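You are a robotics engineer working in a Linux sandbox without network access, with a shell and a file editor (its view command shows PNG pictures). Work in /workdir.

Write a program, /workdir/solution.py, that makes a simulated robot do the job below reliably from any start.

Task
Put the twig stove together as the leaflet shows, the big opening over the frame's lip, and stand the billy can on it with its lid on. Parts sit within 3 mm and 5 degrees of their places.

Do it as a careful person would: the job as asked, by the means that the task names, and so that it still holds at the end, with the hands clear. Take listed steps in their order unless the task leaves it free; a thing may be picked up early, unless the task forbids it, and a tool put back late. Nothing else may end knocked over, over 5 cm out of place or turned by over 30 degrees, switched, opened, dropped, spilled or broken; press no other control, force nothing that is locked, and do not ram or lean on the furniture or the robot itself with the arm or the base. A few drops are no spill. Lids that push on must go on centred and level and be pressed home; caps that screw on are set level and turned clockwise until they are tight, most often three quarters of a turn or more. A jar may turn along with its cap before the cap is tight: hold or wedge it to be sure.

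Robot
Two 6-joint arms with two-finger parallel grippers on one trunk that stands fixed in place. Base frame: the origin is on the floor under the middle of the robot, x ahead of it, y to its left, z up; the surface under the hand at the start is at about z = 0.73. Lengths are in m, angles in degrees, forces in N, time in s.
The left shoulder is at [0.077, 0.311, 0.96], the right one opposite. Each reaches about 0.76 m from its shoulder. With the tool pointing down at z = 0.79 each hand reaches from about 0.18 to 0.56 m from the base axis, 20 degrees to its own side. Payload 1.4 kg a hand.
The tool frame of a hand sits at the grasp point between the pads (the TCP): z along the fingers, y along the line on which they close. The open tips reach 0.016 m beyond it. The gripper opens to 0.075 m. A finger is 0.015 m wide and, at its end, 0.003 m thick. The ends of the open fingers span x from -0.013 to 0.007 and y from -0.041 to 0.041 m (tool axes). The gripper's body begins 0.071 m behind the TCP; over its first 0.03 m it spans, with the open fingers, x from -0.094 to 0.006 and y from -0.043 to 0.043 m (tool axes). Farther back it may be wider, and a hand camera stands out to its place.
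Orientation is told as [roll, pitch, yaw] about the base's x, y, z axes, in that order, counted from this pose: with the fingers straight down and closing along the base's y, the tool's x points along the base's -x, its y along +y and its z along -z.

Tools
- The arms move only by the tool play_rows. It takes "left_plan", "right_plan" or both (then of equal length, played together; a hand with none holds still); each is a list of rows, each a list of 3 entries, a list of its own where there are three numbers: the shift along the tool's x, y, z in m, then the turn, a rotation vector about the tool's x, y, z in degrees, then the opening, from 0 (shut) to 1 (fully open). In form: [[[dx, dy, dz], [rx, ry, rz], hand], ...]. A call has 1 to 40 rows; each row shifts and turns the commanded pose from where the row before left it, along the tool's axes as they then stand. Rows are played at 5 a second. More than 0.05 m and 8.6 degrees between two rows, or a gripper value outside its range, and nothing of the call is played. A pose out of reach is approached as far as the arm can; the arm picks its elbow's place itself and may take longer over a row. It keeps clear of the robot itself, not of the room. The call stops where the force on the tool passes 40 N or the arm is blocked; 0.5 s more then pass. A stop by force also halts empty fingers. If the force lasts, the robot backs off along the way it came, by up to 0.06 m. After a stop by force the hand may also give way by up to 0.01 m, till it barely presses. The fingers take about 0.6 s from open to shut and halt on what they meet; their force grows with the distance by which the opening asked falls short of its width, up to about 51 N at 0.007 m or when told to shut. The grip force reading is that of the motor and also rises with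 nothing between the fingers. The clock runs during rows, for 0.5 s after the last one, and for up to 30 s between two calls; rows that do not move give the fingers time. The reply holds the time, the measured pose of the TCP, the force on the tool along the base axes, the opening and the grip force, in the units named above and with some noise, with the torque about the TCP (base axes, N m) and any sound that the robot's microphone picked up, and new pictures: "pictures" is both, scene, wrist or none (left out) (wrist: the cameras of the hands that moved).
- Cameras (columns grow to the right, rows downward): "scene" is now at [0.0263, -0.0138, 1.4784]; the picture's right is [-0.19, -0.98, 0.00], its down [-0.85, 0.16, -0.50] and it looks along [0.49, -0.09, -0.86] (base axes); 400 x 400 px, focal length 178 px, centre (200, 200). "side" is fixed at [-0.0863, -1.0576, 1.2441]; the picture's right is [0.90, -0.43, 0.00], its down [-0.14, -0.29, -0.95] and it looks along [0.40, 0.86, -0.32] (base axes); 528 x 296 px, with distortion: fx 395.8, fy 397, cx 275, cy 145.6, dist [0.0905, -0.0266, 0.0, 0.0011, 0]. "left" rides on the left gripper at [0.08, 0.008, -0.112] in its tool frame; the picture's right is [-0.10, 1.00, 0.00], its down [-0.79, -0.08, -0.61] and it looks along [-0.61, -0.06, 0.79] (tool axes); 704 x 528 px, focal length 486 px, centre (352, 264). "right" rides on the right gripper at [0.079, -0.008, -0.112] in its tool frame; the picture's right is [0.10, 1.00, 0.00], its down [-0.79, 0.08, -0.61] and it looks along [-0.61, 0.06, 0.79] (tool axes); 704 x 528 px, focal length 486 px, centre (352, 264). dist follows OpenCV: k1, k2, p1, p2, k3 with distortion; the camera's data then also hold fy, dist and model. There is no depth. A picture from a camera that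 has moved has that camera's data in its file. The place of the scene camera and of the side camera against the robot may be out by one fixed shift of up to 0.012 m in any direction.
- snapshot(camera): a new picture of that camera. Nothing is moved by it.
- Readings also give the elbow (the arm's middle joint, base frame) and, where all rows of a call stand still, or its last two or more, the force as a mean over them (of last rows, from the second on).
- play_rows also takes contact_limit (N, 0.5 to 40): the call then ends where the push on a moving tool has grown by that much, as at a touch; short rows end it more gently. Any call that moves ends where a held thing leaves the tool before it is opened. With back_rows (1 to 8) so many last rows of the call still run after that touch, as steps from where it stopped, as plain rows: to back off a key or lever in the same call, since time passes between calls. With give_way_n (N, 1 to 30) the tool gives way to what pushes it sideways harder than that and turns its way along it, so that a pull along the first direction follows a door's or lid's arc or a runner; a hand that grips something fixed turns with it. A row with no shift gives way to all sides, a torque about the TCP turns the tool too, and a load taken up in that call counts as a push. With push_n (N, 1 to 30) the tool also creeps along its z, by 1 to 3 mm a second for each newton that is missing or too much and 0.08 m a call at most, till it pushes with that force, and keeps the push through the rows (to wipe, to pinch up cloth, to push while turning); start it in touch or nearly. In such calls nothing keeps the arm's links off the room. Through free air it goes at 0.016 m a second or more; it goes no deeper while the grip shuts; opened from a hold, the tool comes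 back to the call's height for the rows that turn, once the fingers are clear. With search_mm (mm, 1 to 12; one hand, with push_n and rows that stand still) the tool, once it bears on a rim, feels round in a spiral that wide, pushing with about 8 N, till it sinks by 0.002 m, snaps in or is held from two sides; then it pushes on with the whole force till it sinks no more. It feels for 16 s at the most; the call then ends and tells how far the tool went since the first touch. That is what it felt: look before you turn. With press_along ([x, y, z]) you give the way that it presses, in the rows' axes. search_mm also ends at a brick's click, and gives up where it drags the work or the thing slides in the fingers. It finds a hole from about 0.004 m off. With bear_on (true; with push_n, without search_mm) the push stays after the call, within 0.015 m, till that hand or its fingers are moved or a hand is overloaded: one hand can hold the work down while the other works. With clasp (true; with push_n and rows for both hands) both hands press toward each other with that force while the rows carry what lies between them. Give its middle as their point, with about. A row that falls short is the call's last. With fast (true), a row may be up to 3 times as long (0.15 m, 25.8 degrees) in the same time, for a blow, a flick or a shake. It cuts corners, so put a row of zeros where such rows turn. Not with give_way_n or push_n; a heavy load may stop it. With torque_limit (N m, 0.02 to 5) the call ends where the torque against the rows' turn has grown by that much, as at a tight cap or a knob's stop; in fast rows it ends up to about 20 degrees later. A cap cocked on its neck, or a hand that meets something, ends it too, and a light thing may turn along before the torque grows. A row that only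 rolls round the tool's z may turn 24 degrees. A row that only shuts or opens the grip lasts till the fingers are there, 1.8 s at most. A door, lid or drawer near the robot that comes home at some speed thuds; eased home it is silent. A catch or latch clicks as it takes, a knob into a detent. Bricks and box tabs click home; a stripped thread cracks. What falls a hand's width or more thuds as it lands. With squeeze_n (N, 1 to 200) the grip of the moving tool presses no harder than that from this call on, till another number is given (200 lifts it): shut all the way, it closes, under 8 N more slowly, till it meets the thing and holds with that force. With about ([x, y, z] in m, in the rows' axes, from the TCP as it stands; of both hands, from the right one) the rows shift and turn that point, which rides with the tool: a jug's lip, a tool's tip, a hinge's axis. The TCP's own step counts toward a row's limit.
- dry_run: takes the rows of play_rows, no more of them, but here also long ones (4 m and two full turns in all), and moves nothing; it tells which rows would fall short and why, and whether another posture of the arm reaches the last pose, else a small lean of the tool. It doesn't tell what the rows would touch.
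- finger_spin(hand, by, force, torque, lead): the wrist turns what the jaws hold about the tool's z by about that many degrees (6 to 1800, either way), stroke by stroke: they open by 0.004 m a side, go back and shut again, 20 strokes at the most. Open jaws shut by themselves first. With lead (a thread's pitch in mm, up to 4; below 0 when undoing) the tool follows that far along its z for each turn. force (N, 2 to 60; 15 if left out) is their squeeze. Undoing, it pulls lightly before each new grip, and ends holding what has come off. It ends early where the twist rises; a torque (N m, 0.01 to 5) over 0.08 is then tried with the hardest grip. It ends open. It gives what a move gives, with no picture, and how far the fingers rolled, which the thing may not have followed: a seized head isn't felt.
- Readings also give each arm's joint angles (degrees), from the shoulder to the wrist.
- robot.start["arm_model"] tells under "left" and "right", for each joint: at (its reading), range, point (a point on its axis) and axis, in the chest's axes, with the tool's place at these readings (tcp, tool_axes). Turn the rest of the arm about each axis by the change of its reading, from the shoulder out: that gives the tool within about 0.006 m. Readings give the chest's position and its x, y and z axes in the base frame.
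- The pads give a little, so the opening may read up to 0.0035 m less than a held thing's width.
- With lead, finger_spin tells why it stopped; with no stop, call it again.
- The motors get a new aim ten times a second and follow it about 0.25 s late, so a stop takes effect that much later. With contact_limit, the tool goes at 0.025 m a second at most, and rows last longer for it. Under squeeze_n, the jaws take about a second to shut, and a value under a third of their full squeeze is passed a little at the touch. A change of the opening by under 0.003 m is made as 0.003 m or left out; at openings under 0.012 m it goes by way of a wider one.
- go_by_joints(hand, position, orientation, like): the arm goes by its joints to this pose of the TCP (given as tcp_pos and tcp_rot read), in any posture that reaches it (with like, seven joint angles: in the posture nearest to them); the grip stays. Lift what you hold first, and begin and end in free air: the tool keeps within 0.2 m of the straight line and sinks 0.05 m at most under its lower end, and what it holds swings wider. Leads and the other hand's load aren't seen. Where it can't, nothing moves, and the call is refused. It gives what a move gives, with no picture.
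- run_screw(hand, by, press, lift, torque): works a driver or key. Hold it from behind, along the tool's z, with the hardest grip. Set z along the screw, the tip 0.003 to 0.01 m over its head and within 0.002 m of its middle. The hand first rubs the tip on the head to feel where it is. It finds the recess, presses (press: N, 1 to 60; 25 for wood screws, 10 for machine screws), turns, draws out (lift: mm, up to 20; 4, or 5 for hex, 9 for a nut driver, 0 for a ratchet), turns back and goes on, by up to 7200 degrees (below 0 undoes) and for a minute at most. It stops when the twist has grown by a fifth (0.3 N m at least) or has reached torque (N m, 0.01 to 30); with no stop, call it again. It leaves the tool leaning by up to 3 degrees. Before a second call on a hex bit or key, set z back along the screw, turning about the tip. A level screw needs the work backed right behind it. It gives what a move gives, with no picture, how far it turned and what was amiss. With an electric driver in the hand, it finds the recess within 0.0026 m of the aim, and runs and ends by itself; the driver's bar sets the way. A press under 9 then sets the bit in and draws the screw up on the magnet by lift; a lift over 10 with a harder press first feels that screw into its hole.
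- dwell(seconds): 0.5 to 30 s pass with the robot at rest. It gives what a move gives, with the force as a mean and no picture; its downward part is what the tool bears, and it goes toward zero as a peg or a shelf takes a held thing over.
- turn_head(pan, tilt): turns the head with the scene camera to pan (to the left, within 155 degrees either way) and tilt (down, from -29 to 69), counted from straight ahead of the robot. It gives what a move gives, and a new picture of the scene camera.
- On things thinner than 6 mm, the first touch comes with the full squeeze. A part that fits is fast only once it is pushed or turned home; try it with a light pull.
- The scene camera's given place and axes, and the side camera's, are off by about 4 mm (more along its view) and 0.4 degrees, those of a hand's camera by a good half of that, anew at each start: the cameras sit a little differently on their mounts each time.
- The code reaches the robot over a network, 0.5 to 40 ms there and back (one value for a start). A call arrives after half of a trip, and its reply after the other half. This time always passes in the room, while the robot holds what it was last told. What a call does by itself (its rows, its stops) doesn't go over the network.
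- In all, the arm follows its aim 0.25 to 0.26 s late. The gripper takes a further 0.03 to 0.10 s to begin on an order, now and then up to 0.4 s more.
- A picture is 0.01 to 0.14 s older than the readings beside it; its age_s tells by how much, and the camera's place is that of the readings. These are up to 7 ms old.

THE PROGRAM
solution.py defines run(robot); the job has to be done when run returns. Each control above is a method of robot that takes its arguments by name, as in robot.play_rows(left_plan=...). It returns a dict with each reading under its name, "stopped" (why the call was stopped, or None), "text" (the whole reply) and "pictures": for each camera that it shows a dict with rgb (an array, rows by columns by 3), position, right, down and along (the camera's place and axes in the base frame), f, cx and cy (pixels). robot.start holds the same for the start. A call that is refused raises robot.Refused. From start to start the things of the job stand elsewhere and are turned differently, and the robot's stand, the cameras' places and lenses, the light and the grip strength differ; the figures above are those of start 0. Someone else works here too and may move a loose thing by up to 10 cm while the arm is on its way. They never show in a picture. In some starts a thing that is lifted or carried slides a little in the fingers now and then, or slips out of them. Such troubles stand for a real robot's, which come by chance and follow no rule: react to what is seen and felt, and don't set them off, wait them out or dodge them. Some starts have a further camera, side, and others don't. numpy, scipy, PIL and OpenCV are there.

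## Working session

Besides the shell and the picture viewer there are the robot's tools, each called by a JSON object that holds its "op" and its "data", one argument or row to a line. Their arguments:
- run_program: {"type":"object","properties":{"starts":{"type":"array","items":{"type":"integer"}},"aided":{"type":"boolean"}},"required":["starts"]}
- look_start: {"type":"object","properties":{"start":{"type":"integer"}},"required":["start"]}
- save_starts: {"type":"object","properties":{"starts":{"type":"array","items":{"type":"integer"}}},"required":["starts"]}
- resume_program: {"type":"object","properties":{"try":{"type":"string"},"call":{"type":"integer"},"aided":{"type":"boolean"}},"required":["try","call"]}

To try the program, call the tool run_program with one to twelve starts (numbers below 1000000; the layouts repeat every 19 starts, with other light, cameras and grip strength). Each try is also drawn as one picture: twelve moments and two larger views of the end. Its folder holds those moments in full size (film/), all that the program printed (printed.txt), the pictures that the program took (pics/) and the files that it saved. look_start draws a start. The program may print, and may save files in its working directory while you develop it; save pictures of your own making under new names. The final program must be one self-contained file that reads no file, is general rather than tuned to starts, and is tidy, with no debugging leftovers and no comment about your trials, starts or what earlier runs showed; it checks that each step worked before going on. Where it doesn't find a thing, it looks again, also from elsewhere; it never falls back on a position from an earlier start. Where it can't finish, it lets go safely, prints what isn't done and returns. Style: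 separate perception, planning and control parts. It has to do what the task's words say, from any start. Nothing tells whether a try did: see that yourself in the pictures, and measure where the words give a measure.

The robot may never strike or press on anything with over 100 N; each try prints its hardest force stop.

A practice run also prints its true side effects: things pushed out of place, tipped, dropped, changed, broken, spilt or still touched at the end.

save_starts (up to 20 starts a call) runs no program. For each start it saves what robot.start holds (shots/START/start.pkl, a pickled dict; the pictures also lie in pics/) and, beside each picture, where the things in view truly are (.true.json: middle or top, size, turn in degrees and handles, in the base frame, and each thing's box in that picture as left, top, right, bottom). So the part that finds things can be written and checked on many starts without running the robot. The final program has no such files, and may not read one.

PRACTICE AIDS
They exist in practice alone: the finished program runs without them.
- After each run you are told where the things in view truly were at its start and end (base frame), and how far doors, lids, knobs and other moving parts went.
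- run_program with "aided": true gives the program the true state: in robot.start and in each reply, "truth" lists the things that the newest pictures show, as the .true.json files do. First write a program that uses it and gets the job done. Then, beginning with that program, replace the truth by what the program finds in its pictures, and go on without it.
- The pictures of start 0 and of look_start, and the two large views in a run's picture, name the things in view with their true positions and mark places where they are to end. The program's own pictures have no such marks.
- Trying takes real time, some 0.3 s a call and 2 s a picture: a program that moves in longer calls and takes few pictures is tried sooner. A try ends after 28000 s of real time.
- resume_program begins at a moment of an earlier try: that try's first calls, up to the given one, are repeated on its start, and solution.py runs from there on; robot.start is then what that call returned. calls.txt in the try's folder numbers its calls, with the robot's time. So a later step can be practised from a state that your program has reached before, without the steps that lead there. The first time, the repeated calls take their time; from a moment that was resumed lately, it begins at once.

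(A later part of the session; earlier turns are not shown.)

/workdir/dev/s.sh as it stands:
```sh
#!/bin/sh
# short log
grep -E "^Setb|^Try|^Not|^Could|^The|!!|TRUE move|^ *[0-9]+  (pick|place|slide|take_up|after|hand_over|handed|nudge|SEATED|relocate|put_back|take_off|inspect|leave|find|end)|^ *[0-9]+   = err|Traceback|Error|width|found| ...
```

{"op": "run_program", "data": {
  "starts": [50,51,52,53,54,55,56,57,58,59,60,61],
  "aided": true
}}

```text
start 50: the program ran to its end; ended at 773 s after 436 calls; force stops 0; side effects: none; picture: runs/032_start50/film.png
truly, at the start (base frame, m): stove frame middle [0.544, -0.051, 0.78], turned -72.0 degrees; fire grate middle [0.354, -0.134, 0.749], turned 152.0 degrees; feed plate middle [0.44, 0.14, 0.786], turned -64.0 degrees; vent plate middle [0.485, 0.162, 0.786], turned -64.0 degrees; vent plate middle [0.531, 0.184, 0.786], turned -64.0 degrees; vent plate middle [0.576, 0.205, 0.786], turned -64.0 degrees; pot bar middle [0.298, 0.09, 0.747], turned -103.0 degrees; pot bar middle [0.338, 0.081, 0.747], turned -103.0 degrees; billy can middle [0.523, -0.274, 0.764], turned -79.0 degrees; billy lid middle [0.37, -0.295, 0.745], turned 128.0 degrees; flower head middle [0.307, 0.475, 0.738], turned -86.0 degrees; flower head middle [0.307, 0.41, 0.738], turned -95.0 degrees; flower head middle [0.37, 0.475, 0.738], turned 93.0 degrees; flower head middle [0.37, 0.41, 0.738], turned -86.0 degrees; flower head middle [0.433, 0.475, 0.738], turned -95.0 degrees; cell tray middle [0.355, 0.615, 0.739], turned -92.0 degrees
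truly, at the end (base frame, m): stove frame middle [0.444, -0.005, 0.78], turned -84.0 degrees; fire grate middle [0.461, -0.003, 0.761], turned 96.0 degrees; feed plate middle [0.41, -0.008, 0.792], turned -84.0 degrees; vent plate middle [0.514, 0.002, 0.792], turned -84.0 degrees; vent plate middle [0.467, -0.055, 0.792], turned 6.0 degrees; vent plate middle [0.456, 0.049, 0.792], turned 6.0 degrees; pot bar middle [0.485, -0.001, 0.843], turned -85.0 degrees; pot bar middle [0.437, -0.006, 0.843], turned -84.0 degrees; billy can middle [0.462, -0.023, 0.892], turned -85.0 degrees; billy lid middle [0.46, -0.003, 0.934], turned -136.0 degrees; flower head middle [0.307, 0.41, 0.738], turned -95.0 degrees; flower head middle [0.307, 0.475, 0.738], turned -86.0 degrees; flower head middle [0.37, 0.41, 0.738], turned -86.0 degrees; flower head middle [0.37, 0.475, 0.738], turned 93.0 degrees; flower head middle [0.433, 0.41, 0.738], turned 93.0 degrees; flower head middle [0.433, 0.475, 0.738], turned -95.0 degrees
Setback: the pot bar is not seated.
The stove is built.

start 51: the program ran to its end; ended at 951 s after 534 calls; force stops 0; side effects: none; picture: runs/032_start51/film.png
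truly, at the start (base frame, m): stove frame middle [0.519, -0.082, 0.78], turned -97.0 degrees; fire grate middle [0.395, -0.232, 0.749], turned 79.0 degrees; feed plate middle [0.399, 0.199, 0.786], turned -125.0 degrees; vent plate middle [0.44, 0.171, 0.786], turned -125.0 degrees; vent plate middle [0.481, 0.142, 0.786], turned -125.0 degrees; vent plate middle [0.522, 0.114, 0.786], turned -125.0 degrees; pot bar middle [0.353, -0.058, 0.747], turned -84.0 degrees; pot bar middle [0.395, -0.053, 0.747], turned -84.0 degrees; billy can middle [0.571, -0.268, 0.764], turned -1.0 degrees; billy lid middle [0.408, -0.371, 0.745], turned -146.0 degrees; flower head middle [0.357, 0.425, 0.738], turned -86.0 degrees; flower head middle [0.357, 0.36, 0.738], turned -95.0 degrees; flower head middle [0.42, 0.425, 0.738], turned 93.0 degrees; bar rest middle [0.374, -0.056, 0.738], turned -84.0 degrees; flower head middle [0.42, 0.36, 0.738], turned -86.0 degrees; cell tray middle [0.405, 0.565, 0.739], turned -92.0 degrees
truly, at the end (base frame, m): stove frame middle [0.519, -0.082, 0.78], turned -97.0 degrees; fire grate middle [0.536, -0.084, 0.761], turned 83.0 degrees; feed plate middle [0.485, -0.078, 0.792], turned -97.0 degrees; vent plate middle [0.589, -0.09, 0.792], turned -97.0 degrees; vent plate middle [0.531, -0.136, 0.792], turned 173.0 degrees; vent plate middle [0.543, -0.033, 0.792], turned 173.0 degrees; pot bar middle [0.56, -0.086, 0.843], turned -96.0 degrees; pot bar middle [0.513, -0.081, 0.843], turned -97.0 degrees; billy can middle [0.533, -0.104, 0.892], turned -98.0 degrees; billy lid middle [0.536, -0.083, 0.934], turned -2.0 degrees; flower head middle [0.357, 0.425, 0.738], turned -86.0 degrees; flower head middle [0.357, 0.36,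 0.738], turned -95.0 degrees; flower head middle [0.42, 0.36, 0.738], turned -86.0 degrees; cell tray middle [0.405, 0.565, 0.739], turned -92.0 degrees; flower head middle [0.483, 0.425, 0.738], turned -95.0 degrees; drier end middle [0.592, 0.398, 0.828], turned 90.0 degrees
The stove is built.

start 52: the program ran to its end; ended at 833 s after 445 calls; force stops 0; side effects: none; picture: runs/032_start52/film.png
truly, at the start (base frame, m): stove frame middle [0.499, -0.038, 0.78], turned -87.0 degrees; fire grate middle [0.324, -0.148, 0.749], turned 137.0 degrees; feed plate middle [0.465, 0.185, 0.786], turned -67.0 degrees; vent plate middle [0.512, 0.204, 0.786], turned -67.0 degrees; vent plate middle [0.558, 0.223, 0.786], turned -67.0 degrees; vent plate middle [0.604, 0.242, 0.786], turned -67.0 degrees; pot bar middle [0.315, 0.027, 0.747], turned -86.0 degrees; pot bar middle [0.357, 0.03, 0.747], turned -86.0 degrees; billy can middle [0.519, -0.189, 0.764], turned -154.0 degrees; billy lid middle [0.342, -0.303, 0.745], turned -123.0 degrees; flower head middle [0.307, 0.475, 0.738], turned -86.0 degrees; flower head middle [0.307, 0.41, 0.738], turned -95.0 degrees; flower head middle [0.37, 0.475, 0.738], turned 93.0 degrees; flower head middle [0.37, 0.41, 0.738], turned -86.0 degrees; bar rest middle [0.336, 0.028, 0.738], turned -86.0 degrees; flower head middle [0.433, 0.475, 0.738], turned -95.0 degrees
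truly, at the end (base frame, m): stove frame middle [0.463, 0.004, 0.78], turned -88.0 degrees; fire grate middle [0.481, 0.006, 0.761], turned 92.0 degrees; feed plate middle [0.429, 0.003, 0.792], turned -88.0 degrees; vent plate middle [0.482, -0.047, 0.792], turned 2.0 degrees; vent plate middle [0.533, 0.006, 0.792], turned -88.0 degrees; vent plate middle [0.479, 0.057, 0.792], turned 2.0 degrees; pot bar middle [0.456, 0.005, 0.843], turned -88.0 degrees; pot bar middle [0.504, 0.006, 0.843], turned -88.0 degrees; billy can middle [0.481, -0.016, 0.892], turned -88.0 degrees; billy lid middle [0.479, 0.005, 0.934], turned -111.0 degrees; flower head middle [0.307, 0.41, 0.738], turned -95.0 degrees; flower head middle [0.307, 0.475, 0.738], turned -86.0 degrees; flower head middle [0.37, 0.41, 0.738], turned -86.0 degrees; flower head middle [0.37, 0.475, 0.738], turned 93.0 degrees; flower head middle [0.433, 0.41, 0.738], turned 93.0 degrees; flower head middle [0.433, 0.475, 0.738], turned -95.0 degrees
Setback: the frame is not where it was.
Setback: the billy can is not seated.
The stove is built.

start 53: the program ran to its end; ended at 2329 s after 1284 calls; force stops 0; side effects: none; picture: runs/032_start53/film.png
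truly, at the start (base frame, m): stove frame middle [0.64, -0.028, 0.78], turned -71.0 degrees; fire grate middle [0.543, -0.188, 0.749], turned -83.0 degrees; feed plate middle [0.409, 0.166, 0.786], turned -73.0 degrees; vent plate middle [0.456, 0.181, 0.786], turned -73.0 degrees; vent plate middle [0.504, 0.195, 0.786], turned -73.0 degrees; vent plate middle [0.552, 0.21, 0.786], turned -73.0 degrees; pot bar middle [0.456, 0.008, 0.747], turned -98.0 degrees; pot bar middle [0.497, 0.003, 0.747], turned -98.0 degrees; billy can middle [0.662, -0.198, 0.764], turned -89.0 degrees; billy lid middle [0.397, -0.282, 0.745], turned 20.0 degrees; flower head middle [0.407, 0.475, 0.738], turned -86.0 degrees; bar rest middle [0.476, 0.005, 0.738], turned -98.0 degrees; flower head middle [0.407, 0.41, 0.738], turned -95.0 degrees; flower head middle [0.47, 0.475, 0.738], turned 93.0 degrees; flower head middle [0.47, 0.41, 0.738], turned -86.0 degrees; cell tray middle [0.455, 0.615, 0.739], turned -92.0 degrees
truly, at the end (base frame, m): stove frame middle [0.606, -0.03, 0.78], turned -117.0 degrees; fire grate middle [0.621, -0.038, 0.761], turned -116.0 degrees; feed plate middle [0.575, -0.015, 0.792], turned -117.0 degrees; vent plate middle [0.668, -0.063, 0.792], turned -117.0 degrees; vent plate middle [0.597, -0.085, 0.792], turned -27.0 degrees; vent plate middle [0.645, 0.008, 0.792], turned -27.0 degrees; pot bar middle [0.643, -0.049, 0.843], turned -117.0 degrees; pot bar middle [0.6, -0.029, 0.843], turned -117.0 degrees; billy can middle [0.612, -0.057, 0.892], turned -116.0 degrees; billy lid middle [0.616, -0.042, 0.938], turned 4.0 degrees; flower head middle [0.47, 0.41, 0.738], turned -86.0 degrees; flower head middle [0.533, 0.41, 0.738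], turned 93.0 degrees; flower head middle [0.533, 0.475, 0.738], turned -95.0 degrees; cell tray middle [0.455, 0.615, 0.739], turned -92.0 degrees; plate holder middle [0.481, 0.187, 0.741], turned -73.0 degrees; drier end middle [0.642, 0.448, 0.828], turned 90.0 degrees
Setback: the vent plate does not go in.
Setback: the feed plate does not go down.
Setback: the feed plate does not go down.
Setback: the feed plate does not go down.
Setback: the feed plate does not go down.
Setback: the feed plate does not go down.
Setback: the lid is not where it was.
Setback: the lid does not show in the hand.
Setback: the lid does not show in the hand.
Setback: the lid does not show in the hand.
Setback: the lid does not show in the hand.
Setback: the lid does not show in the hand.
Setback: the lid has slipped out.
Setback: the lid is nowhere to be seen.
Setback: the lid is nowhere to be seen.
Not done; not in place: billy can, lid.

start 54: the program ran to its end; ended at 1919 s after 1008 calls; force stops 0; side effects: none; picture: runs/032_start54/film.png
truly, at the start (base frame, m): stove frame middle [0.648, 0.09, 0.78], turned -84.0 degrees; fire grate middle [0.478, -0.074, 0.749], turned -50.0 degrees; feed plate middle [0.446, 0.271, 0.786], turned -83.0 degrees; vent plate middle [0.495, 0.277, 0.786], turned -83.0 degrees; vent plate middle [0.545, 0.283, 0.786], turned -83.0 degrees; vent plate middle [0.595, 0.289, 0.786], turned -83.0 degrees; pot bar middle [0.414, 0.115, 0.747], turned -102.0 degrees; pot bar middle [0.455, 0.106, 0.747], turned -102.0 degrees; billy can middle [0.671, -0.091, 0.764], turned -136.0 degrees; billy lid middle [0.509, -0.219, 0.745], turned 87.0 degrees; flower head middle [0.407, 0.51, 0.738], turned -95.0 degrees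; flower head middle [0.407, 0.575, 0.738], turned -86.0 degrees; bar rest middle [0.434, 0.11, 0.738], turned -102.0 degrees; flower head middle [0.47, 0.51, 0.738], turned -86.0 degrees; flower head middle [0.47, 0.575, 0.738], turned 93.0 degrees; flower head middle [0.533, 0.51, 0.738], turned 93.0 degrees
truly, at the end (base frame, m): stove frame middle [0.571, 0.048, 0.78], turned 107.0 degrees; fire grate middle [0.555, 0.044, 0.761], turned -72.0 degrees; feed plate middle [0.604, 0.058, 0.792], turned -73.0 degrees; vent plate middle [0.569, -0.007, 0.792], turned 17.0 degrees; vent plate middle [0.539, 0.092, 0.792], turned -163.0 degrees; vent plate middle [0.504, 0.028, 0.792], turned -73.0 degrees; pot bar middle [0.531, 0.035, 0.843], turned -73.0 degrees; pot bar middle [0.577, 0.051, 0.843], turned -73.0 degrees; billy can middle [0.548, 0.063, 0.892], turned 108.0 degrees; billy lid middle [0.555, 0.043, 0.934], turned 78.0 degrees; flower head middle [0.407, 0.51, 0.738], turned -95.0 degrees; flower head middle [0.407, 0.575, 0.738], turned -86.0 degrees; flower head middle [0.47, 0.51, 0.738], turned -86.0 degrees; plate holder middle [0.512, 0.269, 0.741], turned -82.0 degrees; flower head middle [0.533, 0.51, 0.738], turned 93.0 degrees; flower head middle [0.533, 0.575, 0.738], turned -95.0 degrees
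Setback: the right arm was stopped (stopped in row 8 (right hand): the held thing left the tool; the commanded pose is now the measured one).
Setback: the left arm was stopped (stopped in row 7 (left hand): the held thing left the tool; the commanded pose is now the measured one).
Setback: the pot bar does not go down.
Setback: the billy can is not seated.
Setback: the left arm was stopped (stopped in row 4 (left hand): the held thing left the tool; the commanded pose is now the measured one).
The stove is built.

start 55: the program ran to its end; ended at 1515 s after 548 calls; force stops 0; side effects: none; picture: runs/032_start55/film.png
truly, at the start (base frame, m): stove frame middle [0.514, -0.027, 0.78], turned 178.0 degrees; fire grate middle [0.347, -0.188, 0.749], turned 27.0 degrees; feed plate middle [0.374, 0.141, 0.786], turned -79.0 degrees; vent plate middle [0.423, 0.151, 0.786], turned -79.0 degrees; vent plate middle [0.472, 0.161, 0.786], turned -79.0 degrees; vent plate middle [0.521, 0.171, 0.786], turned -79.0 degrees; pot bar middle [0.309, -0.035, 0.747], turned -61.0 degrees; pot bar middle [0.346, -0.015, 0.747], turned -61.0 degrees; billy can middle [0.511, -0.207, 0.764], turned 79.0 degrees; billy lid middle [0.327, -0.355, 0.745], turned -79.0 degrees; flower head middle [0.307, 0.425, 0.738], turned -86.0 degrees; flower head middle [0.37, 0.425, 0.738], turned 93.0 degrees; flower head middle [0.307, 0.36, 0.738], turned -95.0 degrees; bar rest middle [0.327, -0.025, 0.738], turned -61.0 degrees; cell tray middle [0.355, 0.565, 0.739], turned -92.0 degrees; flower head middle [0.37, 0.36, 0.738], turned -86.0 degrees
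truly, at the end (base frame, m): stove frame middle [0.471, -0.031, 0.78], turned 81.0 degrees; fire grate middle [0.452, -0.028, 0.761], turned 81.0 degrees; feed plate middle [0.504, -0.036, 0.792], turned -99.0 degrees; vent plate middle [0.445, -0.079, 0.792], turned -9.0 degrees; vent plate middle [0.461, 0.024, 0.792], turned -9.0 degrees; vent plate middle [0.401, -0.019, 0.792], turned -99.0 degrees; pot bar middle [0.477, -0.033, 0.843], turned 81.0 degrees; pot bar middle [0.43, -0.025, 0.843], turned -99.0 degrees; billy can middle [0.456, -0.008, 0.892], turned 81.0 degrees; billy lid middle [0.453, -0.028, 0.934], turned -59.0 degrees; flower head middle [0.307, 0.425, 0.738], turned -86.0 degrees; flower head middle [0.307, 0.36, 0.738], turned -95.0 degrees; flower head middle [0.37, 0.425, 0.738], turned 93.0 degrees; flower head middle [0.37, 0.36, 0.738], turned -86.0 degrees; cell tray middle [0.355, 0.565, 0.739], turned -92.0 degrees; drier end middle [0.542, 0.398, 0.828], turned 90.0 degrees
Setback: the right arm was stopped (stopped in row 5 (right hand): the held thing left the tool; the commanded pose is now the measured one).
Setback: the pot bar is nowhere to be seen.
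Setback: the pot bar is nowhere to be seen.
Setback: the pot bar is nowhere to be seen.
Setback: the pot bar is nowhere to be seen.
Setback: the pot bar is nowhere to be seen.
The stove is built.

start 56: the program ran to its end; ended at 759 s after 407 calls; force stops 0; side effects: none; picture: runs/032_start56/film.png
truly, at the start (base frame, m): stove frame middle [0.579, 0.037, 0.78], turned 63.0 degrees; fire grate middle [0.393, -0.081, 0.749], turned -100.0 degrees; feed plate middle [0.455, 0.227, 0.786], turned -67.0 degrees; vent plate middle [0.501, 0.247, 0.786], turned -67.0 degrees; vent plate middle [0.547, 0.267, 0.786], turned -67.0 degrees; vent plate middle [0.593, 0.287, 0.786], turned -67.0 degrees; pot bar middle [0.359, 0.076, 0.747], turned -86.0 degrees; pot bar middle [0.401, 0.078, 0.747], turned -86.0 degrees; billy can middle [0.538, -0.236, 0.764], turned 87.0 degrees; billy lid middle [0.395, -0.232, 0.745], turned -56.0 degrees; flower head middle [0.357, 0.46, 0.738], turned -95.0 degrees; flower head middle [0.357, 0.525, 0.738], turned -86.0 degrees; flower head middle [0.42, 0.46, 0.738], turned -86.0 degrees; flower head middle [0.42, 0.525, 0.738], turned 93.0 degrees; flower head middle [0.483, 0.46, 0.738], turned 93.0 degrees; flower head middle [0.483, 0.525, 0.738], turned -95.0 degrees
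truly, at the end (base frame, m): stove frame middle [0.523, 0.061, 0.78], turned 99.0 degrees; fire grate middle [0.506, 0.06, 0.761], turned -81.0 degrees; feed plate middle [0.556, 0.066, 0.792], turned -82.0 degrees; vent plate middle [0.497, 0.11, 0.792], turned 9.0 degrees; vent plate middle [0.513, 0.007, 0.792], turned 9.0 degrees; vent plate middle [0.454, 0.051, 0.792], turned -81.0 degrees; pot bar middle [0.529, 0.063, 0.843], turned -81.0 degrees; pot bar middle [0.481, 0.055, 0.843], turned -81.0 degrees; billy can middle [0.501, 0.079, 0.892], turned 99.0 degrees; billy lid middle [0.504, 0.058, 0.934], turned 43.0 degrees; drier end middle [0.592, 0.442, 0.828], turned -90.0 degrees; drier end middle [0.592, 0.498, 0.828], turned 90.0 degrees; cell tray middle [0.405, 0.665, 0.739], turned -92.0 degrees; plate holder middle [0.504, 0.239, 0.741], turned -76.0 degrees; end holder middle [0.592, 0.47, 0.743], turned -90.0 degrees; bar rest middle [0.375, 0.077, 0.738], turned -86.0 degrees
The stove is built.

start 57: the program ran to its end; ended at 903 s after 513 calls; force stops 0; side effects: none; picture: runs/032_start57/film.png
truly, at the start (base frame, m): stove frame middle [0.543, -0.038, 0.78], turned -68.0 degrees; fire grate middle [0.346, -0.157, 0.749], turned -138.0 degrees; feed plate middle [0.433, 0.131, 0.786], turned -72.0 degrees; vent plate middle [0.48, 0.147, 0.786], turned -72.0 degrees; vent plate middle [0.528, 0.162, 0.786], turned -72.0 degrees; vent plate middle [0.575, 0.178, 0.786], turned -72.0 degrees; pot bar middle [0.3, 0.054, 0.747], turned -101.0 degrees; pot bar middle [0.341, 0.046, 0.747], turned -101.0 degrees; billy can middle [0.528, -0.247, 0.764], turned -173.0 degrees; billy lid middle [0.383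, -0.311, 0.745], turned -171.0 degrees; flower head middle [0.307, 0.475, 0.738], turned -86.0 degrees; flower head middle [0.307, 0.41, 0.738], turned -95.0 degrees; flower head middle [0.37, 0.475, 0.738], turned 93.0 degrees; flower head middle [0.37, 0.41, 0.738], turned -86.0 degrees; flower head middle [0.433, 0.475, 0.738], turned -95.0 degrees; flower head middle [0.433, 0.41, 0.738], turned 93.0 degrees
truly, at the end (base frame, m): stove frame middle [0.493, -0.045, 0.78], turned 14.0 degrees; fire grate middle [0.49, -0.028, 0.761], turned 14.0 degrees; feed plate middle [0.501, -0.078, 0.792], turned -166.0 degrees; vent plate middle [0.539, -0.015, 0.792], turned -76.0 degrees; vent plate middle [0.477, 0.023, 0.792], turned 14.0 degrees; vent plate middle [0.439, -0.04, 0.792], turned -76.0 degrees; pot bar middle [0.483, -0.005, 0.843], turned -166.0 degrees; pot bar middle [0.495, -0.052, 0.843], turned -166.0 degrees; billy can middle [0.509, -0.022, 0.892], turned 14.0 degrees; billy lid middle [0.489, -0.028, 0.934], turned -157.0 degrees; flower head middle [0.307, 0.41, 0.738], turned -95.0 degrees; flower head middle [0.307, 0.475, 0.738], turned -86.0 degrees; flower head middle [0.37, 0.41, 0.738], turned -86.0 degrees; flower head middle [0.37, 0.475, 0.738], turned 93.0 degrees; flower head middle [0.433, 0.41, 0.738], turned 93.0 degrees; flower head middle [0.433, 0.475, 0.738], turned -95.0 degrees
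The stove is built.

start 58: the program ran to its end; ended at 759 s after 385 calls; force stops 0; side effects: none; picture: runs/032_start58/film.png
truly, at the start (base frame, m): stove frame middle [0.602, -0.042, 0.78], turned -71.0 degrees; fire grate middle [0.372, -0.22, 0.749], turned -97.0 degrees; feed plate middle [0.381, 0.174, 0.786], turned -106.0 degrees; vent plate middle [0.429, 0.161, 0.786], turned -106.0 degrees; vent plate middle [0.477, 0.147, 0.786], turned -106.0 degrees; vent plate middle [0.525, 0.134, 0.786], turned -106.0 degrees; pot bar middle [0.365, -0.094, 0.747], turned -58.0 degrees; pot bar middle [0.4, -0.072, 0.747], turned -58.0 degrees; billy can middle [0.541, -0.258, 0.764], turned 110.0 degrees; billy lid middle [0.365, -0.361, 0.745], turned -128.0 degrees; bar rest middle [0.383, -0.083, 0.738], turned -58.0 degrees; flower head middle [0.357, 0.425, 0.738], turned -86.0 degrees; flower head middle [0.357, 0.36, 0.738], turned -95.0 degrees; flower head middle [0.42, 0.425, 0.738], turned 93.0 degrees; flower head middle [0.42, 0.36, 0.738], turned -86.0 degrees; cell tray middle [0.405, 0.565, 0.739], turned -92.0 degrees
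truly, at the end (base frame, m): stove frame middle [0.516, -0.051, 0.78], turned -25.0 degrees; fire grate middle [0.523, -0.036, 0.761], turned -25.0 degrees; feed plate middle [0.502, -0.082, 0.792], turned 155.0 degrees; vent plate middle [0.476, -0.014, 0.792], turned -115.0 degrees; vent plate middle [0.571, -0.057, 0.792], turned -115.0 degrees; vent plate middle [0.545, 0.012, 0.792], turned 155.0 degrees; pot bar middle [0.534, -0.014, 0.843], turned -25.0 degrees; pot bar middle [0.513, -0.057, 0.843], turned -25.0 degrees; billy can middle [0.542, -0.043, 0.892], turned -25.0 degrees; billy lid middle [0.523, -0.035, 0.934], turned -153.0 degrees; flower head middle [0.357, 0.425, 0.738], turned -86.0 degrees; flower head middle [0.357, 0.36, 0.738], turned -95.0 degrees; flower head middle [0.42, 0.425, 0.738], turned 93.0 degrees; flower head middle [0.42, 0.36, 0.738], turned -86.0 degrees; cell tray middle [0.405, 0.565, 0.739], turned -92.0 degrees; flower head middle [0.483, 0.36, 0.738], turned 93.0 degrees
The stove is built.

start 59: the program ran to its end; ended at 1663 s after 903 calls; force stops 0; side effects: none; picture: runs/032_start59/film.png
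truly, at the start (base frame, m): stove frame middle [0.602, 0.02, 0.78], turned -77.0 degrees; fire grate middle [0.387, -0.097, 0.749], turned -93.0 degrees; feed plate middle [0.483, 0.241, 0.786], turned -76.0 degrees; vent plate middle [0.531, 0.253, 0.786], turned -76.0 degrees; vent plate middle [0.58, 0.265, 0.786], turned -76.0 degrees; vent plate middle [0.629, 0.277, 0.786], turned -76.0 degrees; pot bar middle [0.362, 0.162, 0.747], turned -89.0 degrees; pot bar middle [0.404, 0.163, 0.747], turned -89.0 degrees; billy can middle [0.521, -0.181, 0.764], turned 103.0 degrees; billy lid middle [0.368, -0.251, 0.745], turned -112.0 degrees; flower head middle [0.357, 0.46, 0.738], turned -95.0 degrees; flower head middle [0.357, 0.525, 0.738], turned -86.0 degrees; flower head middle [0.42, 0.46, 0.738], turned -86.0 degrees; flower head middle [0.42, 0.525, 0.738], turned 93.0 degrees; cell tray middle [0.405, 0.665, 0.739], turned -92.0 degrees; flower head middle [0.483, 0.46, 0.738], turned 93.0 degrees
truly, at the end (base frame, m): stove frame middle [0.496, 0.026, 0.78], turned -62.0 degrees; fire grate middle [0.511, 0.034, 0.761], turned -62.0 degrees; feed plate middle [0.466, 0.01, 0.792], turned -62.0 degrees; vent plate middle [0.557, 0.059, 0.792], turned -62.0 degrees; vent plate middle [0.535, -0.012, 0.792], turned 28.0 degrees; vent plate middle [0.487, 0.08, 0.792], turned 28.0 degrees; pot bar middle [0.533, 0.045, 0.843], turned -62.0 degrees; pot bar middle [0.49, 0.023, 0.843], turned -62.0 degrees; billy can middle [0.52, 0.017, 0.892], turned -61.0 degrees; billy lid middle [0.512, 0.035, 0.934], turned -33.0 degrees; flower head middle [0.357, 0.46, 0.738], turned -95.0 degrees; flower head middle [0.357, 0.525, 0.738], turned -86.0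 degrees; flower head middle [0.42, 0.46, 0.738], turned -86.0 degrees; flower head middle [0.42, 0.525, 0.738], turned 93.0 degrees; flower head middle [0.483, 0.46, 0.738], turned 93.0 degrees; flower head middle [0.483, 0.525, 0.738], turned -95.0 degrees
Setback: the left arm was stopped (stopped in row 6 (left hand): the held thing left the tool; the commanded pose is now the measured one).
Setback: the left arm was stopped (stopped in row 12 (left hand): the held thing left the tool; the commanded pose is now the measured one).
Setback: the left arm does not reach that far.
Setback: the vent plate does not go down.
Setback: the vent plate does not go down.
Setback: the vent plate does not go down.
The stove is built.

start 60: the program ran to its end; ended at 873 s after 463 calls; force stops 0; side effects: none; picture: runs/032_start60/film.png
truly, at the start (base frame, m): stove frame middle [0.527, 0.087, 0.78], turned -88.0 degrees; fire grate middle [0.358, -0.127, 0.749], turned 48.0 degrees; feed plate middle [0.407, 0.263, 0.786], turned -101.0 degrees; vent plate middle [0.456, 0.254, 0.786], turned -101.0 degrees; vent plate middle [0.505, 0.245, 0.786], turned -101.0 degrees; vent plate middle [0.554, 0.236, 0.786], turned -101.0 degrees; pot bar middle [0.358, 0.068, 0.747], turned -64.0 degrees; pot bar middle [0.396, 0.086, 0.747], turned -64.0 degrees; billy can middle [0.568, -0.109, 0.764], turned 76.0 degrees; billy lid middle [0.371, -0.281, 0.745], turned 174.0 degrees; bar rest middle [0.377, 0.077, 0.738], turned -64.0 degrees; plate holder middle [0.483, 0.249, 0.741], turned -101.0 degrees; flower head middle [0.307, 0.46, 0.738], turned -95.0 degrees; flower head middle [0.37, 0.46, 0.738], turned -86.0 degrees; flower head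 middle [0.433, 0.46, 0.738], turned 93.0 degrees; drier end middle [0.542, 0.442, 0.828], turned -90.0 degrees
truly, at the end (base frame, m): stove frame middle [0.516, 0.051, 0.78], turned -111.0 degrees; fire grate middle [0.533, 0.045, 0.761], turned 69.0 degrees; feed plate middle [0.485, 0.063, 0.792], turned -111.0 degrees; vent plate middle [0.582, 0.026, 0.792], turned -111.0 degrees; vent plate middle [0.515, -0.004, 0.792], turned 159.0 degrees; vent plate middle [0.551, 0.093, 0.792], turned 159.0 degrees; pot bar middle [0.555, 0.035, 0.843], turned -111.0 degrees; pot bar middle [0.51, 0.053, 0.843], turned -110.0 degrees; billy can middle [0.524, 0.025, 0.892], turned -112.0 degrees; billy lid middle [0.532, 0.043, 0.934], turned -118.0 degrees; flower head middle [0.307, 0.46, 0.738], turned -95.0 degrees; flower head middle [0.307, 0.525, 0.738], turned -86.0 degrees; flower head middle [0.37, 0.46, 0.738], turned -86.0 degrees; flower head middle [0.37, 0.525, 0.738], turned 93.0 degrees; flower head middle [0.433, 0.46, 0.738], turned 93.0 degrees; flower head middle [0.433, 0.525, 0.738], turned -95.0 degrees
Setback: the right arm was stopped (stopped in row 5 (right hand): the held thing left the tool; the commanded pose is now the measured one).
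The stove is built.

start 61: the program ran to its end; ended at 709 s after 362 calls; force stops 0; side effects: none; picture: runs/032_start61/film.png
truly, at the start (base frame, m): stove frame middle [0.517, 0.102, 0.78], turned 98.0 degrees; fire grate middle [0.351, -0.074, 0.749], turned 7.0 degrees; feed plate middle [0.469, 0.298, 0.786], turned -80.0 degrees; vent plate middle [0.518, 0.306, 0.786], turned -80.0 degrees; vent plate middle [0.567, 0.315, 0.786], turned -80.0 degrees; vent plate middle [0.616, 0.323, 0.786], turned -80.0 degrees; pot bar middle [0.313, 0.094, 0.747], turned -112.0 degrees; pot bar middle [0.352, 0.078, 0.747], turned -112.0 degrees; billy can middle [0.572, -0.128, 0.764], turned 106.0 degrees; billy lid middle [0.344, -0.207, 0.745], turned -93.0 degrees; bar rest middle [0.332, 0.086, 0.738], turned -112.0 degrees; flower head middle [0.307, 0.51, 0.738], turned -95.0 degrees; flower head middle [0.37, 0.51, 0.738], turned -86.0 degrees; plate holder middle [0.545, 0.311, 0.741], turned -80.0 degrees; drier end middle [0.542, 0.492, 0.828], turned -90.0 degrees; flower head middle [0.433, 0.51, 0.738], turned 93.0 degrees
truly, at the end (base frame, m): stove frame middle [0.517, 0.102, 0.78], turned 98.0 degrees; fire grate middle [0.498, 0.1, 0.761], turned 98.0 degrees; feed plate middle [0.551, 0.106, 0.792], turned -82.0 degrees; vent plate middle [0.492, 0.151, 0.792], turned 8.0 degrees; vent plate middle [0.507, 0.048, 0.792], turned 8.0 degrees; vent plate middle [0.448, 0.092, 0.792], turned -82.0 degrees; pot bar middle [0.476, 0.097, 0.843], turned -82.0 degrees; pot bar middle [0.523, 0.103, 0.843], turned -82.0 degrees; billy can middle [0.496, 0.12, 0.892], turned 100.0 degrees; billy lid middle [0.499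, 0.099, 0.934], turned -53.0 degrees; flower head middle [0.307, 0.51, 0.738], turned -95.0 degrees; flower head middle [0.37, 0.51, 0.738], turned -86.0 degrees; flower head middle [0.307, 0.575, 0.738], turned -86.0 degrees; flower head middle [0.433, 0.51, 0.738], turned 93.0 degrees; flower head middle [0.37, 0.575, 0.738], turned 93.0 degrees; drier end middle [0.542, 0.492, 0.828], turned -90.0 degrees
The stove is built.
```

```bash
cd /workdir; sh dev/s.sh 032_start53 120 | head -150
```

```text
   5  find frame 
  30  find lid 
  39  find billy can 
  64  find plate holder 
 120  find bar rest 
 137  find grate 
 238  slide frame by right/frame m13 d[-42. -14.] r12
 261    width 13.9
 264   TRUE move of stove frame [-39.  -9.   0.] -59.0
 265   TRUE move of stove frame [-4. -2.  1.] -58.0
 267   TRUE move of stove frame [-2. -3. -1.] -58.0
 271  relocate frame 
 316  pick right grate tilt36
 339    width 6.5
 345  place right grate  at[ 0.  0. 12.]
 486   = err [-0.6  0.2  0.6] [-0.1 -0.  -0.1] TRUE [-0.3  0.5  0.2] yaw -1 tilt 0 
 588  slide frame by right/frame m14 d[14.  0.] r-12
 612    width 13.9
 615   TRUE move of stove frame [5. 4. 0.] -68.0
 624  relocate frame 
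 719  slide frame by right/frame m13 d[  0. -14.] r-48
 752    width 13.9
 757   TRUE move of stove frame [-9. 10.  0.] -115.0
 761   TRUE move of stove frame [3. 0. 0.] -116.0
 765   TRUE move of stove frame [ 4. -3.  0.] -117.0
 769  relocate frame 
 809  pick left vent plate tilt56
 831    width 2.2
 840  place left vent plate  at[-52.   0.  12.]
 881   = err [ -3.6   0.5 119.2] [ 0.2  0.5 -0.1] TRUE [ -2.3   0.9 119. ] yaw 0 tilt 1 
Setback: the vent plate does not go in.
1035  place left vent plate  at[-52.   0.  12.]
1101   = err [ 0.3 -0.   0.2] [ 0.1 -0.2  0.1] TRUE [-0.5  0.3  0. ] yaw 0 tilt 0 
1101  pick right vent plate tilt56
1119    width 2.2
1126  place right vent plate  at[ 0. 52. 12.]
1219   = err [ 0.6 -0.   0.1] [-0.1 -0.1  0. ] TRUE [0.  0.2 0. ] yaw 0 tilt 0 
1219  pick left vent plate tilt56
1243    width 2.2
1250  place left vent plate  at[52. -0. 12.]
1361   = err [ 0.4 -0.2 -0.2] [ 0.   0.  -0.1] TRUE [-0.6  0.3  0. ] yaw -1 tilt 0 
1361  pick right feed plate tilt43
1377    width 1.9
1381  place right feed plate  at[  0. -52.  12.]
1405   = err [ -0.4  -3.6 121.3] [-0.2 -0.5  0.3] TRUE [ -1.5  -4.9 122. ] yaw 0 tilt 1 
Setback: the feed plate does not go down.
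1512  place right feed plate  at[  0. -52.  12.]
1532   = err [  4.3   0.5 116.2] [ 0.6 -1.  -0. ] TRUE [  3.5  -0.4 116. ] yaw 0 tilt 2 
Setback: the feed plate does not go down.
1631  place right feed plate  at[  0. -52.  12.]
1661   = err [  2.1   3.1 121.3] [ 1.  -0.6 -0.4] TRUE [  2.1   2.3 121. ] yaw 0 tilt 2 
Setback: the feed plate does not go down.
1744  place right feed plate  at[  0. -52.  12.]
1772   = err [  1.    2.1 117.3] [ 1.3 -0.7 -0.4] TRUE [ -2.    0.4 117. ] yaw -1 tilt 2 
Setback: the feed plate does not go down.
1869  place right feed plate  at[  0. -52.  12.]
1895   = err [  3.2   3.2 119.3] [ 1.  -0.8  0.1] TRUE [  0.7   1.8 119. ] yaw 0 tilt 2 
Setback: the feed plate does not go down.
1989  place right feed plate  at[  0. -52.  12.]
2069   = err [ 0.2 -0.2  0.1] [-0.1  0.2  0.1] TRUE [ 0.7 -0.4  0. ] yaw 0 tilt 0 
2069  pick right pot bar tilt50
2081    width 1.5
2085  place right pot bar  at[  0.  24. 104.]
2126   = err [ 0.3 -0.   0.1] [-0.1 -0.1 -0.1] TRUE [-1. -0.  0.] yaw -1 tilt 0 
2126  pick right pot bar tilt43
2141    width 1.5
2142   TRUE move of bar rest [-4.  0.  0.] -98.0
2144  place right pot bar  at[  0. -24. 104.]
2186   = err [-0.3  0.   0.1] [-0.1 -0.  -0.1] TRUE [-0.9  0.3  0. ] yaw -1 tilt 0 
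2187  pick right billy can tilt43
2198    width 5.0
2201  place right billy can  at[  0.   0. 128.]
2307   = err [ 1.4 -0.9  0.4] [ 0.4 -0.4  1.7] TRUE [ 0.9 -2.6  0. ] yaw 0 tilt 0 [0, 4]
2307  inspect
2353   = err [ 0.7 -0.   0.1] [-4.4 -0.1  0.1] TRUE [ 0.1 -0.7  0. ] yaw -1 tilt 4 
2353  pick right billy can tilt43
2366    width 5.0
2370  place right billy can  at[  0.   0. 128.]
2422   = err [-0.4 -1.1 -0.1] [0.1 0.4 1.2] TRUE [ 0.4 -1.7  0. ] yaw 0 tilt 0 [0, 13]
2422  inspect
2453   = err [-0.5 -1.4  0.3] [0.4 0.2 0.6] TRUE [ 0.4 -1.7  0. ] yaw 0 tilt 0 [0, 13]
2453  take_off billy can
2468     width 5.3
2472  put_back right
2490  relocate billy can 
2498  pick right pot bar tilt43
2509    width 1.5
2514  place right pot bar  at[  0. -24. 104.]
2567   = err [-0.7  0.1 -0.3] [-0.4 -0.   0. ] TRUE [-0.9  0.3  0. ] yaw 0 tilt 0 
2567  pick right billy can tilt43
2577    width 5.0
2580  place right billy can  at[  0.   0. 128.]
2638   = err [0.2 0.6 0.5] [ 0.7 -0.4  1.7] TRUE [-0.5  0.   0. ] yaw 0 tilt 0 [0, 0]
2638  inspect
2668   = err [-0.7  0.1  0.5] [0.3 0.1 1. ] TRUE [-0.5  0.   0. ] yaw 0 tilt 0 [0, 0]
2668  take_off billy can
2687     width 5.3
2692  put_back right
2711  relocate billy can 
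2719  pick right pot bar tilt56
2736    width 1.5
2740  place right pot bar  at[  0.  24. 104.]
2783   = err [-0.2  0.5  0. ] [-0.1  0.  -0.1] TRUE [-0.6  1.3  0. ] yaw 0 tilt 0 
2784  pick right billy can tilt43
2796    width 5.0
2799  place right billy can  at[  0.   0. 128.]
2903   = err [-1.1  0.2  0.2] [0.4 0.2 1.1] TRUE [-0.9 -0.9  0. ] yaw -1 tilt 0 [0, 13]
2903  inspect
2940   = err [-1.5 -0.6  0.5] [ 0.3  0.1 -0.1] TRUE [-0.9 -0.9  0. ] yaw -1 tilt 0 [0, 13]
2940  take_off billy can
2959     width 5.0
2964  put_back right
2983  relocate billy can 
2993  pick right pot bar tilt43
3005    width 1.5
3010  place right pot bar  at[  0. -24. 104.]
3062   = err [-1.1 -0.1  0.1] [-0.1 -0.   0.2] TRUE [-1.8 -0.2  0. ] yaw 0 tilt 0 
3062  pick right billy can tilt43
3074    width 4.7
3079  place right billy can  at[  0.   0. 128.]
3152   = err [0.2 1.1 0.3] [ 0.3 -0.   0.4] TRUE [1.3 0.6 0. ] yaw 1 tilt 0 [1, 0]
3152  inspect
3181   = err [ 0.4  0.6 -0. ] [0.1 0.1 1.8] TRUE [1.3 0.6 0. ] yaw 1 tilt 0 [1, 0]
3182  pick right lid tilt50
3202    width 18.6
3206  place right lid  at[ 0.  0. 61.]
Setback: the lid is not where it was.
3228  relocate lid 
3232  inspect
3287   = err [-1.4 -0.3 -0.3] [-0.9 -0.   0.1] TRUE [1.8 0.2 0. ] yaw 0 tilt 1 
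3288  relocate lid 
Setback: the lid does not show in the hand.
3293  relocate lid 
Setback: the lid does not show in the hand.
3298  relocate lid 
Setback: the lid does not show in the hand.
3303  relocate lid 
Setback: the lid does not show in the hand.
3308  relocate lid 
Setback: the lid does not show in the hand.
3312  relocate lid 
3318  put_back right
Setback: the lid has slipped out.
3327  relocate lid 
Setback: the lid is nowhere to be seen.
3406  relocate lid 
Setback: the lid is nowhere to be seen.
3484  leave
Not done; not in place: billy can, lid.
3490  end
```

View /workdir/runs/032_start53/film.png

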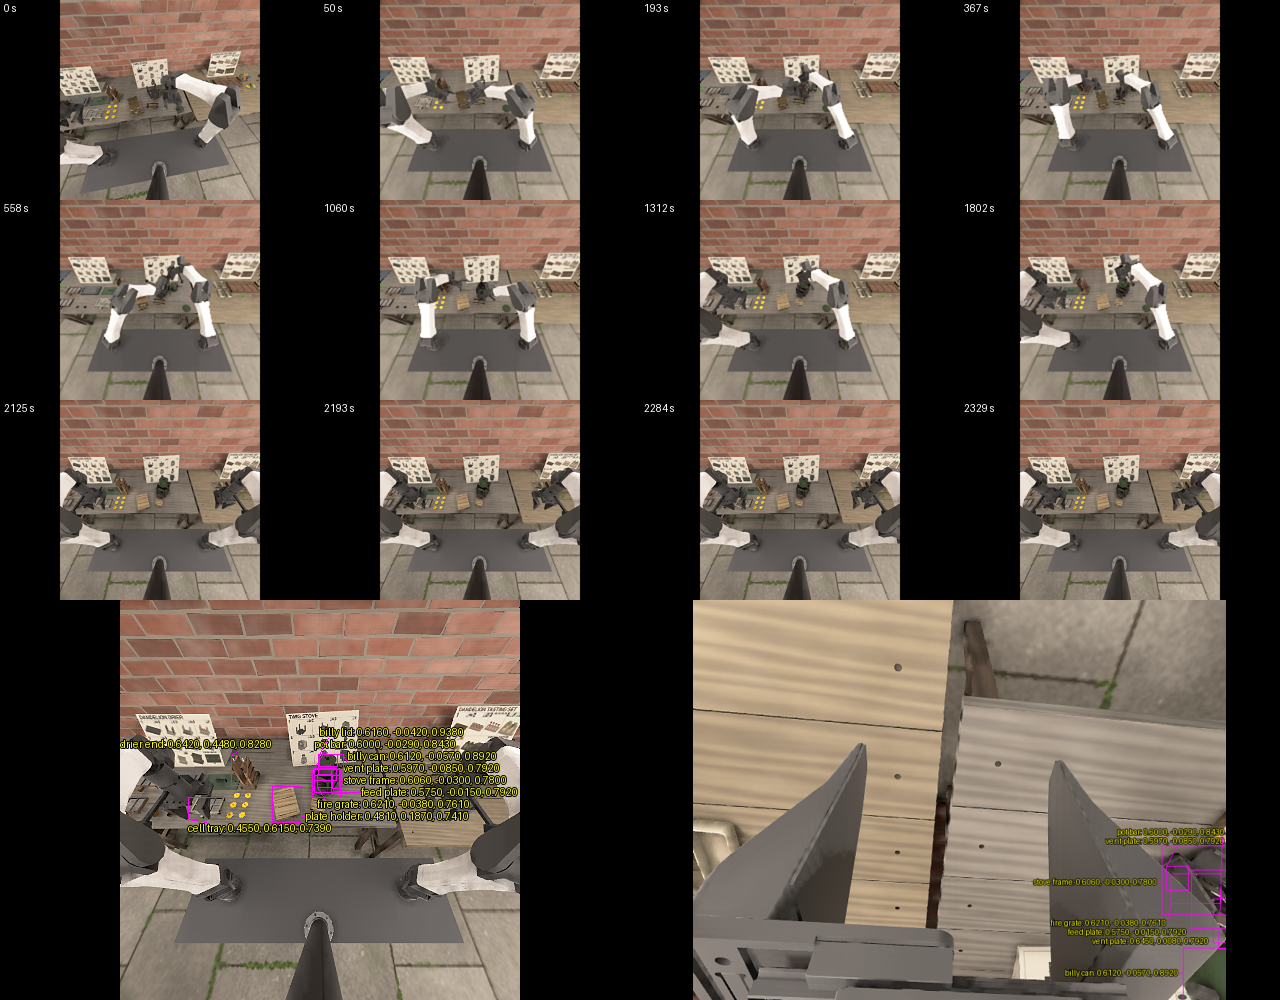

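```bash
cd /workdir; awk '$1>=3182 && $1<=3345 || /^Setback: the lid/' runs/032_start53/trace.txt | cut -c1-230
```

```text
3182  pick right lid tilt50
3182   grasp right lid tilt50
3182    hover right tilt50 30.0 586.7
3188    #307 r lid:0.84n80 d1.3,0.2 | frame*:0.75n762 d1.1,0.1 | holder:0.89n223 d3.3,0.6 | rest:0.87n165 d0.3,0.1
3191    settle 4 moves -> 0.9
3193    #308 r lid:0.79n172 d2.3,0.3 | frame*:0.79n614 d0.6,0.1 | holder:0.97n213 d1.7,0.1 | rest:0.93n162 d0.3,0.1
3195    settle 2 moves -> 0.7
3197    #309 r lid:0.76n169 d1.2,0.2 | frame*:0.79n663 d0.3,0.0 | holder:0.97n226 d0.2,0.0 | rest:0.95n162 d0.0,0.0
3198    settle 2 moves -> 1.2
3201    settle 2 moves -> 1.0
3201    arrive True [ 1.1  0.3 -0.2]
3202    width 18.6
3206   #310 r lid:0.49/0.48n143 d13.6,1.8 | frame*:0.57/0.54n193 d0.1,0.0 | holder:0.94n222 d0.5,0.1 | rest:0.93n159 d0.1,0.1
3206  place right lid  at[ 0.  0. 61.]
3206   hover right tilt48 19.0 0.0
3225   #311 l frame*:0.84n925 d2.0,0.2 | can:0.83n247 d1.0,0.1 | lid:0.34/0.62n181 (-50.6)
3227   #312 r frame*:0.89n144 d1.2,0.1 | can:0.89n144 d0.6,0.1 | lid:0.46/0.47n143 (-22.9)
Setback: the lid is not where it was.
3228  relocate lid 
3232   #313 l lid:0.65n179 d8.7,2.5 | frame*:0.86n643 d1.4,0.2
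3232  inspect
3252   #314 l frame*:0.88n1147 d0.6,0.1 | frame:0.88n364 d0.5,0.1 | can:0.87n267 d1.4,5.0 | bar:0.88n106 d1.2,0.5 | rest:0.91n47 d0.1,0.1
3257   #315 r frame*:0.65n886 d1.1,0.1 | frame:0.82n271 d1.0,0.1 | can:0.46/0.46n169 (-26.3) | bar:0.70n43 d0.0,0.0 | lid:0.25/0.25n166 (-61.6) | holder:0.86n199 d2.2,0.4 | rest:0.92n94 d0.4,0.1
3260   #316 l frame*:0.88n1152 d0.3,0.0 | frame:0.88n363 d0.3,0.0 | can:0.89n271 d0.7,2.0 | bar:0.90n105 d0.6,0.2 | rest:0.95n47 d0.2,0.1
3264   #317 r frame*:0.64n883 d0.1,0.0 | frame:0.88n274 d0.1,0.0 | can:0.45/0.36n171 (-27.8) | bar:0.56n29 d0.0,0.0 | lid:0.24/0.26n163 (-63.5) | holder:0.84n199 d0.2,0.1 | rest:0.92n94 d0.1,0.0
3273   #318 l frame*:0.43/0.43n1797 (-345.7) | frame:0.75n225 d2.9,1.2 | bar:0.36/0.37n120 (-29.7)
3277   #319 l frame*:0.62n1280 d2.6,0.3 | bar:0.40/0.40n106 (-25.8)
3283   #320 l frame*:0.58/0.58n1558 d1.5,0.2 | can:0.58/0.52n361 d3.1,8.4 | lid:0.39/0.39n41 (-0.0) | holder:0.96n89 d1.7,0.1
3287   #321 l mark_turn can:0.76n56 (-0.4)
3287   = err [-0.6  0.2  0.6] [-0.1 -0.  -0.1] TRUE [ 0.3 -1.   0.2] yaw 1 tilt 0 
3287   = err [ 0.3 -0.   0.2] [ 0.1 -0.2  0. ] TRUE [0.5 0.4 0. ] yaw 0 tilt 0 
3287   = err [ 0.6 -0.1  0.2] [-0.1 -0.2  0.1] TRUE [-1.3 -0.2  0. ] yaw 0 tilt 0 
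3287   = err [ 0.4 -0.2 -0.2] [ 0.   0.  -0.1] TRUE [-1.  -1.1  0. ] yaw 0 tilt 0 
3287   = err [ 0.2 -0.2  0.1] [-0.1  0.2  0.1] TRUE [ 0.7 -0.4  0. ] yaw 0 tilt 0 
3287   = err [ 0.3  0.2 -0.2] [ 0.8 -0.1  0.1] TRUE [ 0.1 -0.4  0. ] yaw 0 tilt 0 
3287   = err [-1.4 -0.3 -0.3] [-0.9 -0.   0.1] TRUE [1.8 0.2 0. ] yaw 0 tilt 1 
3288  relocate lid 
3293   #322 l lid:0.37/0.38n176 (-58.1) | frame*:0.21/0.20n498 (-200.7) | frame:0.04/0.23n49 (-0.0)
Setback: the lid does not show in the hand.
3293  relocate lid 
3298   #323 l lid:0.35/0.32n237 (-66.4) | frame*:0.32/0.33n1085 (-331.2) | frame:0.87n116 d1.1,0.1
Setback: the lid does not show in the hand.
3298  relocate lid 
3302   #324 l lid:0.35/0.42n208 (-64.8) | frame*:0.31/0.35n358 (-109.2) | frame:0.13/0.00n15 (-0.0)
Setback: the lid does not show in the hand.
3303  relocate lid 
3307   #325 l lid:0.39/0.34n194 (-55.9) | frame*:0.24/0.26n821 (-307.4) | frame:0.69n46 d1.2,0.1
Setback: the lid does not show in the hand.
3308  relocate lid 
3312   #326 l lid:0.35/0.40n208 (-66.3) | frame*:0.34/0.35n769 (-223.9) | frame:0.64n130 d3.3,1.7
Setback: the lid does not show in the hand.
3312  relocate lid 
3318   #327 l lid:0.33/0.74n221 d55.6,67.9 | frame*:0.42/0.40n1480 (-290.7) | frame:0.76n204 d9.7,1.6
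3318  put_back right
3318   hover right tilt17 12.0 0.0
Setback: the lid has slipped out.
3327  relocate lid 
3327   find lid
3339    #328 r search lid:0.17n179 (0.0)
3343    #329 r search lid:0.17n184 (0.0)
Setback: the lid is nowhere to be seen.
Setback: the lid is nowhere to be seen.
```

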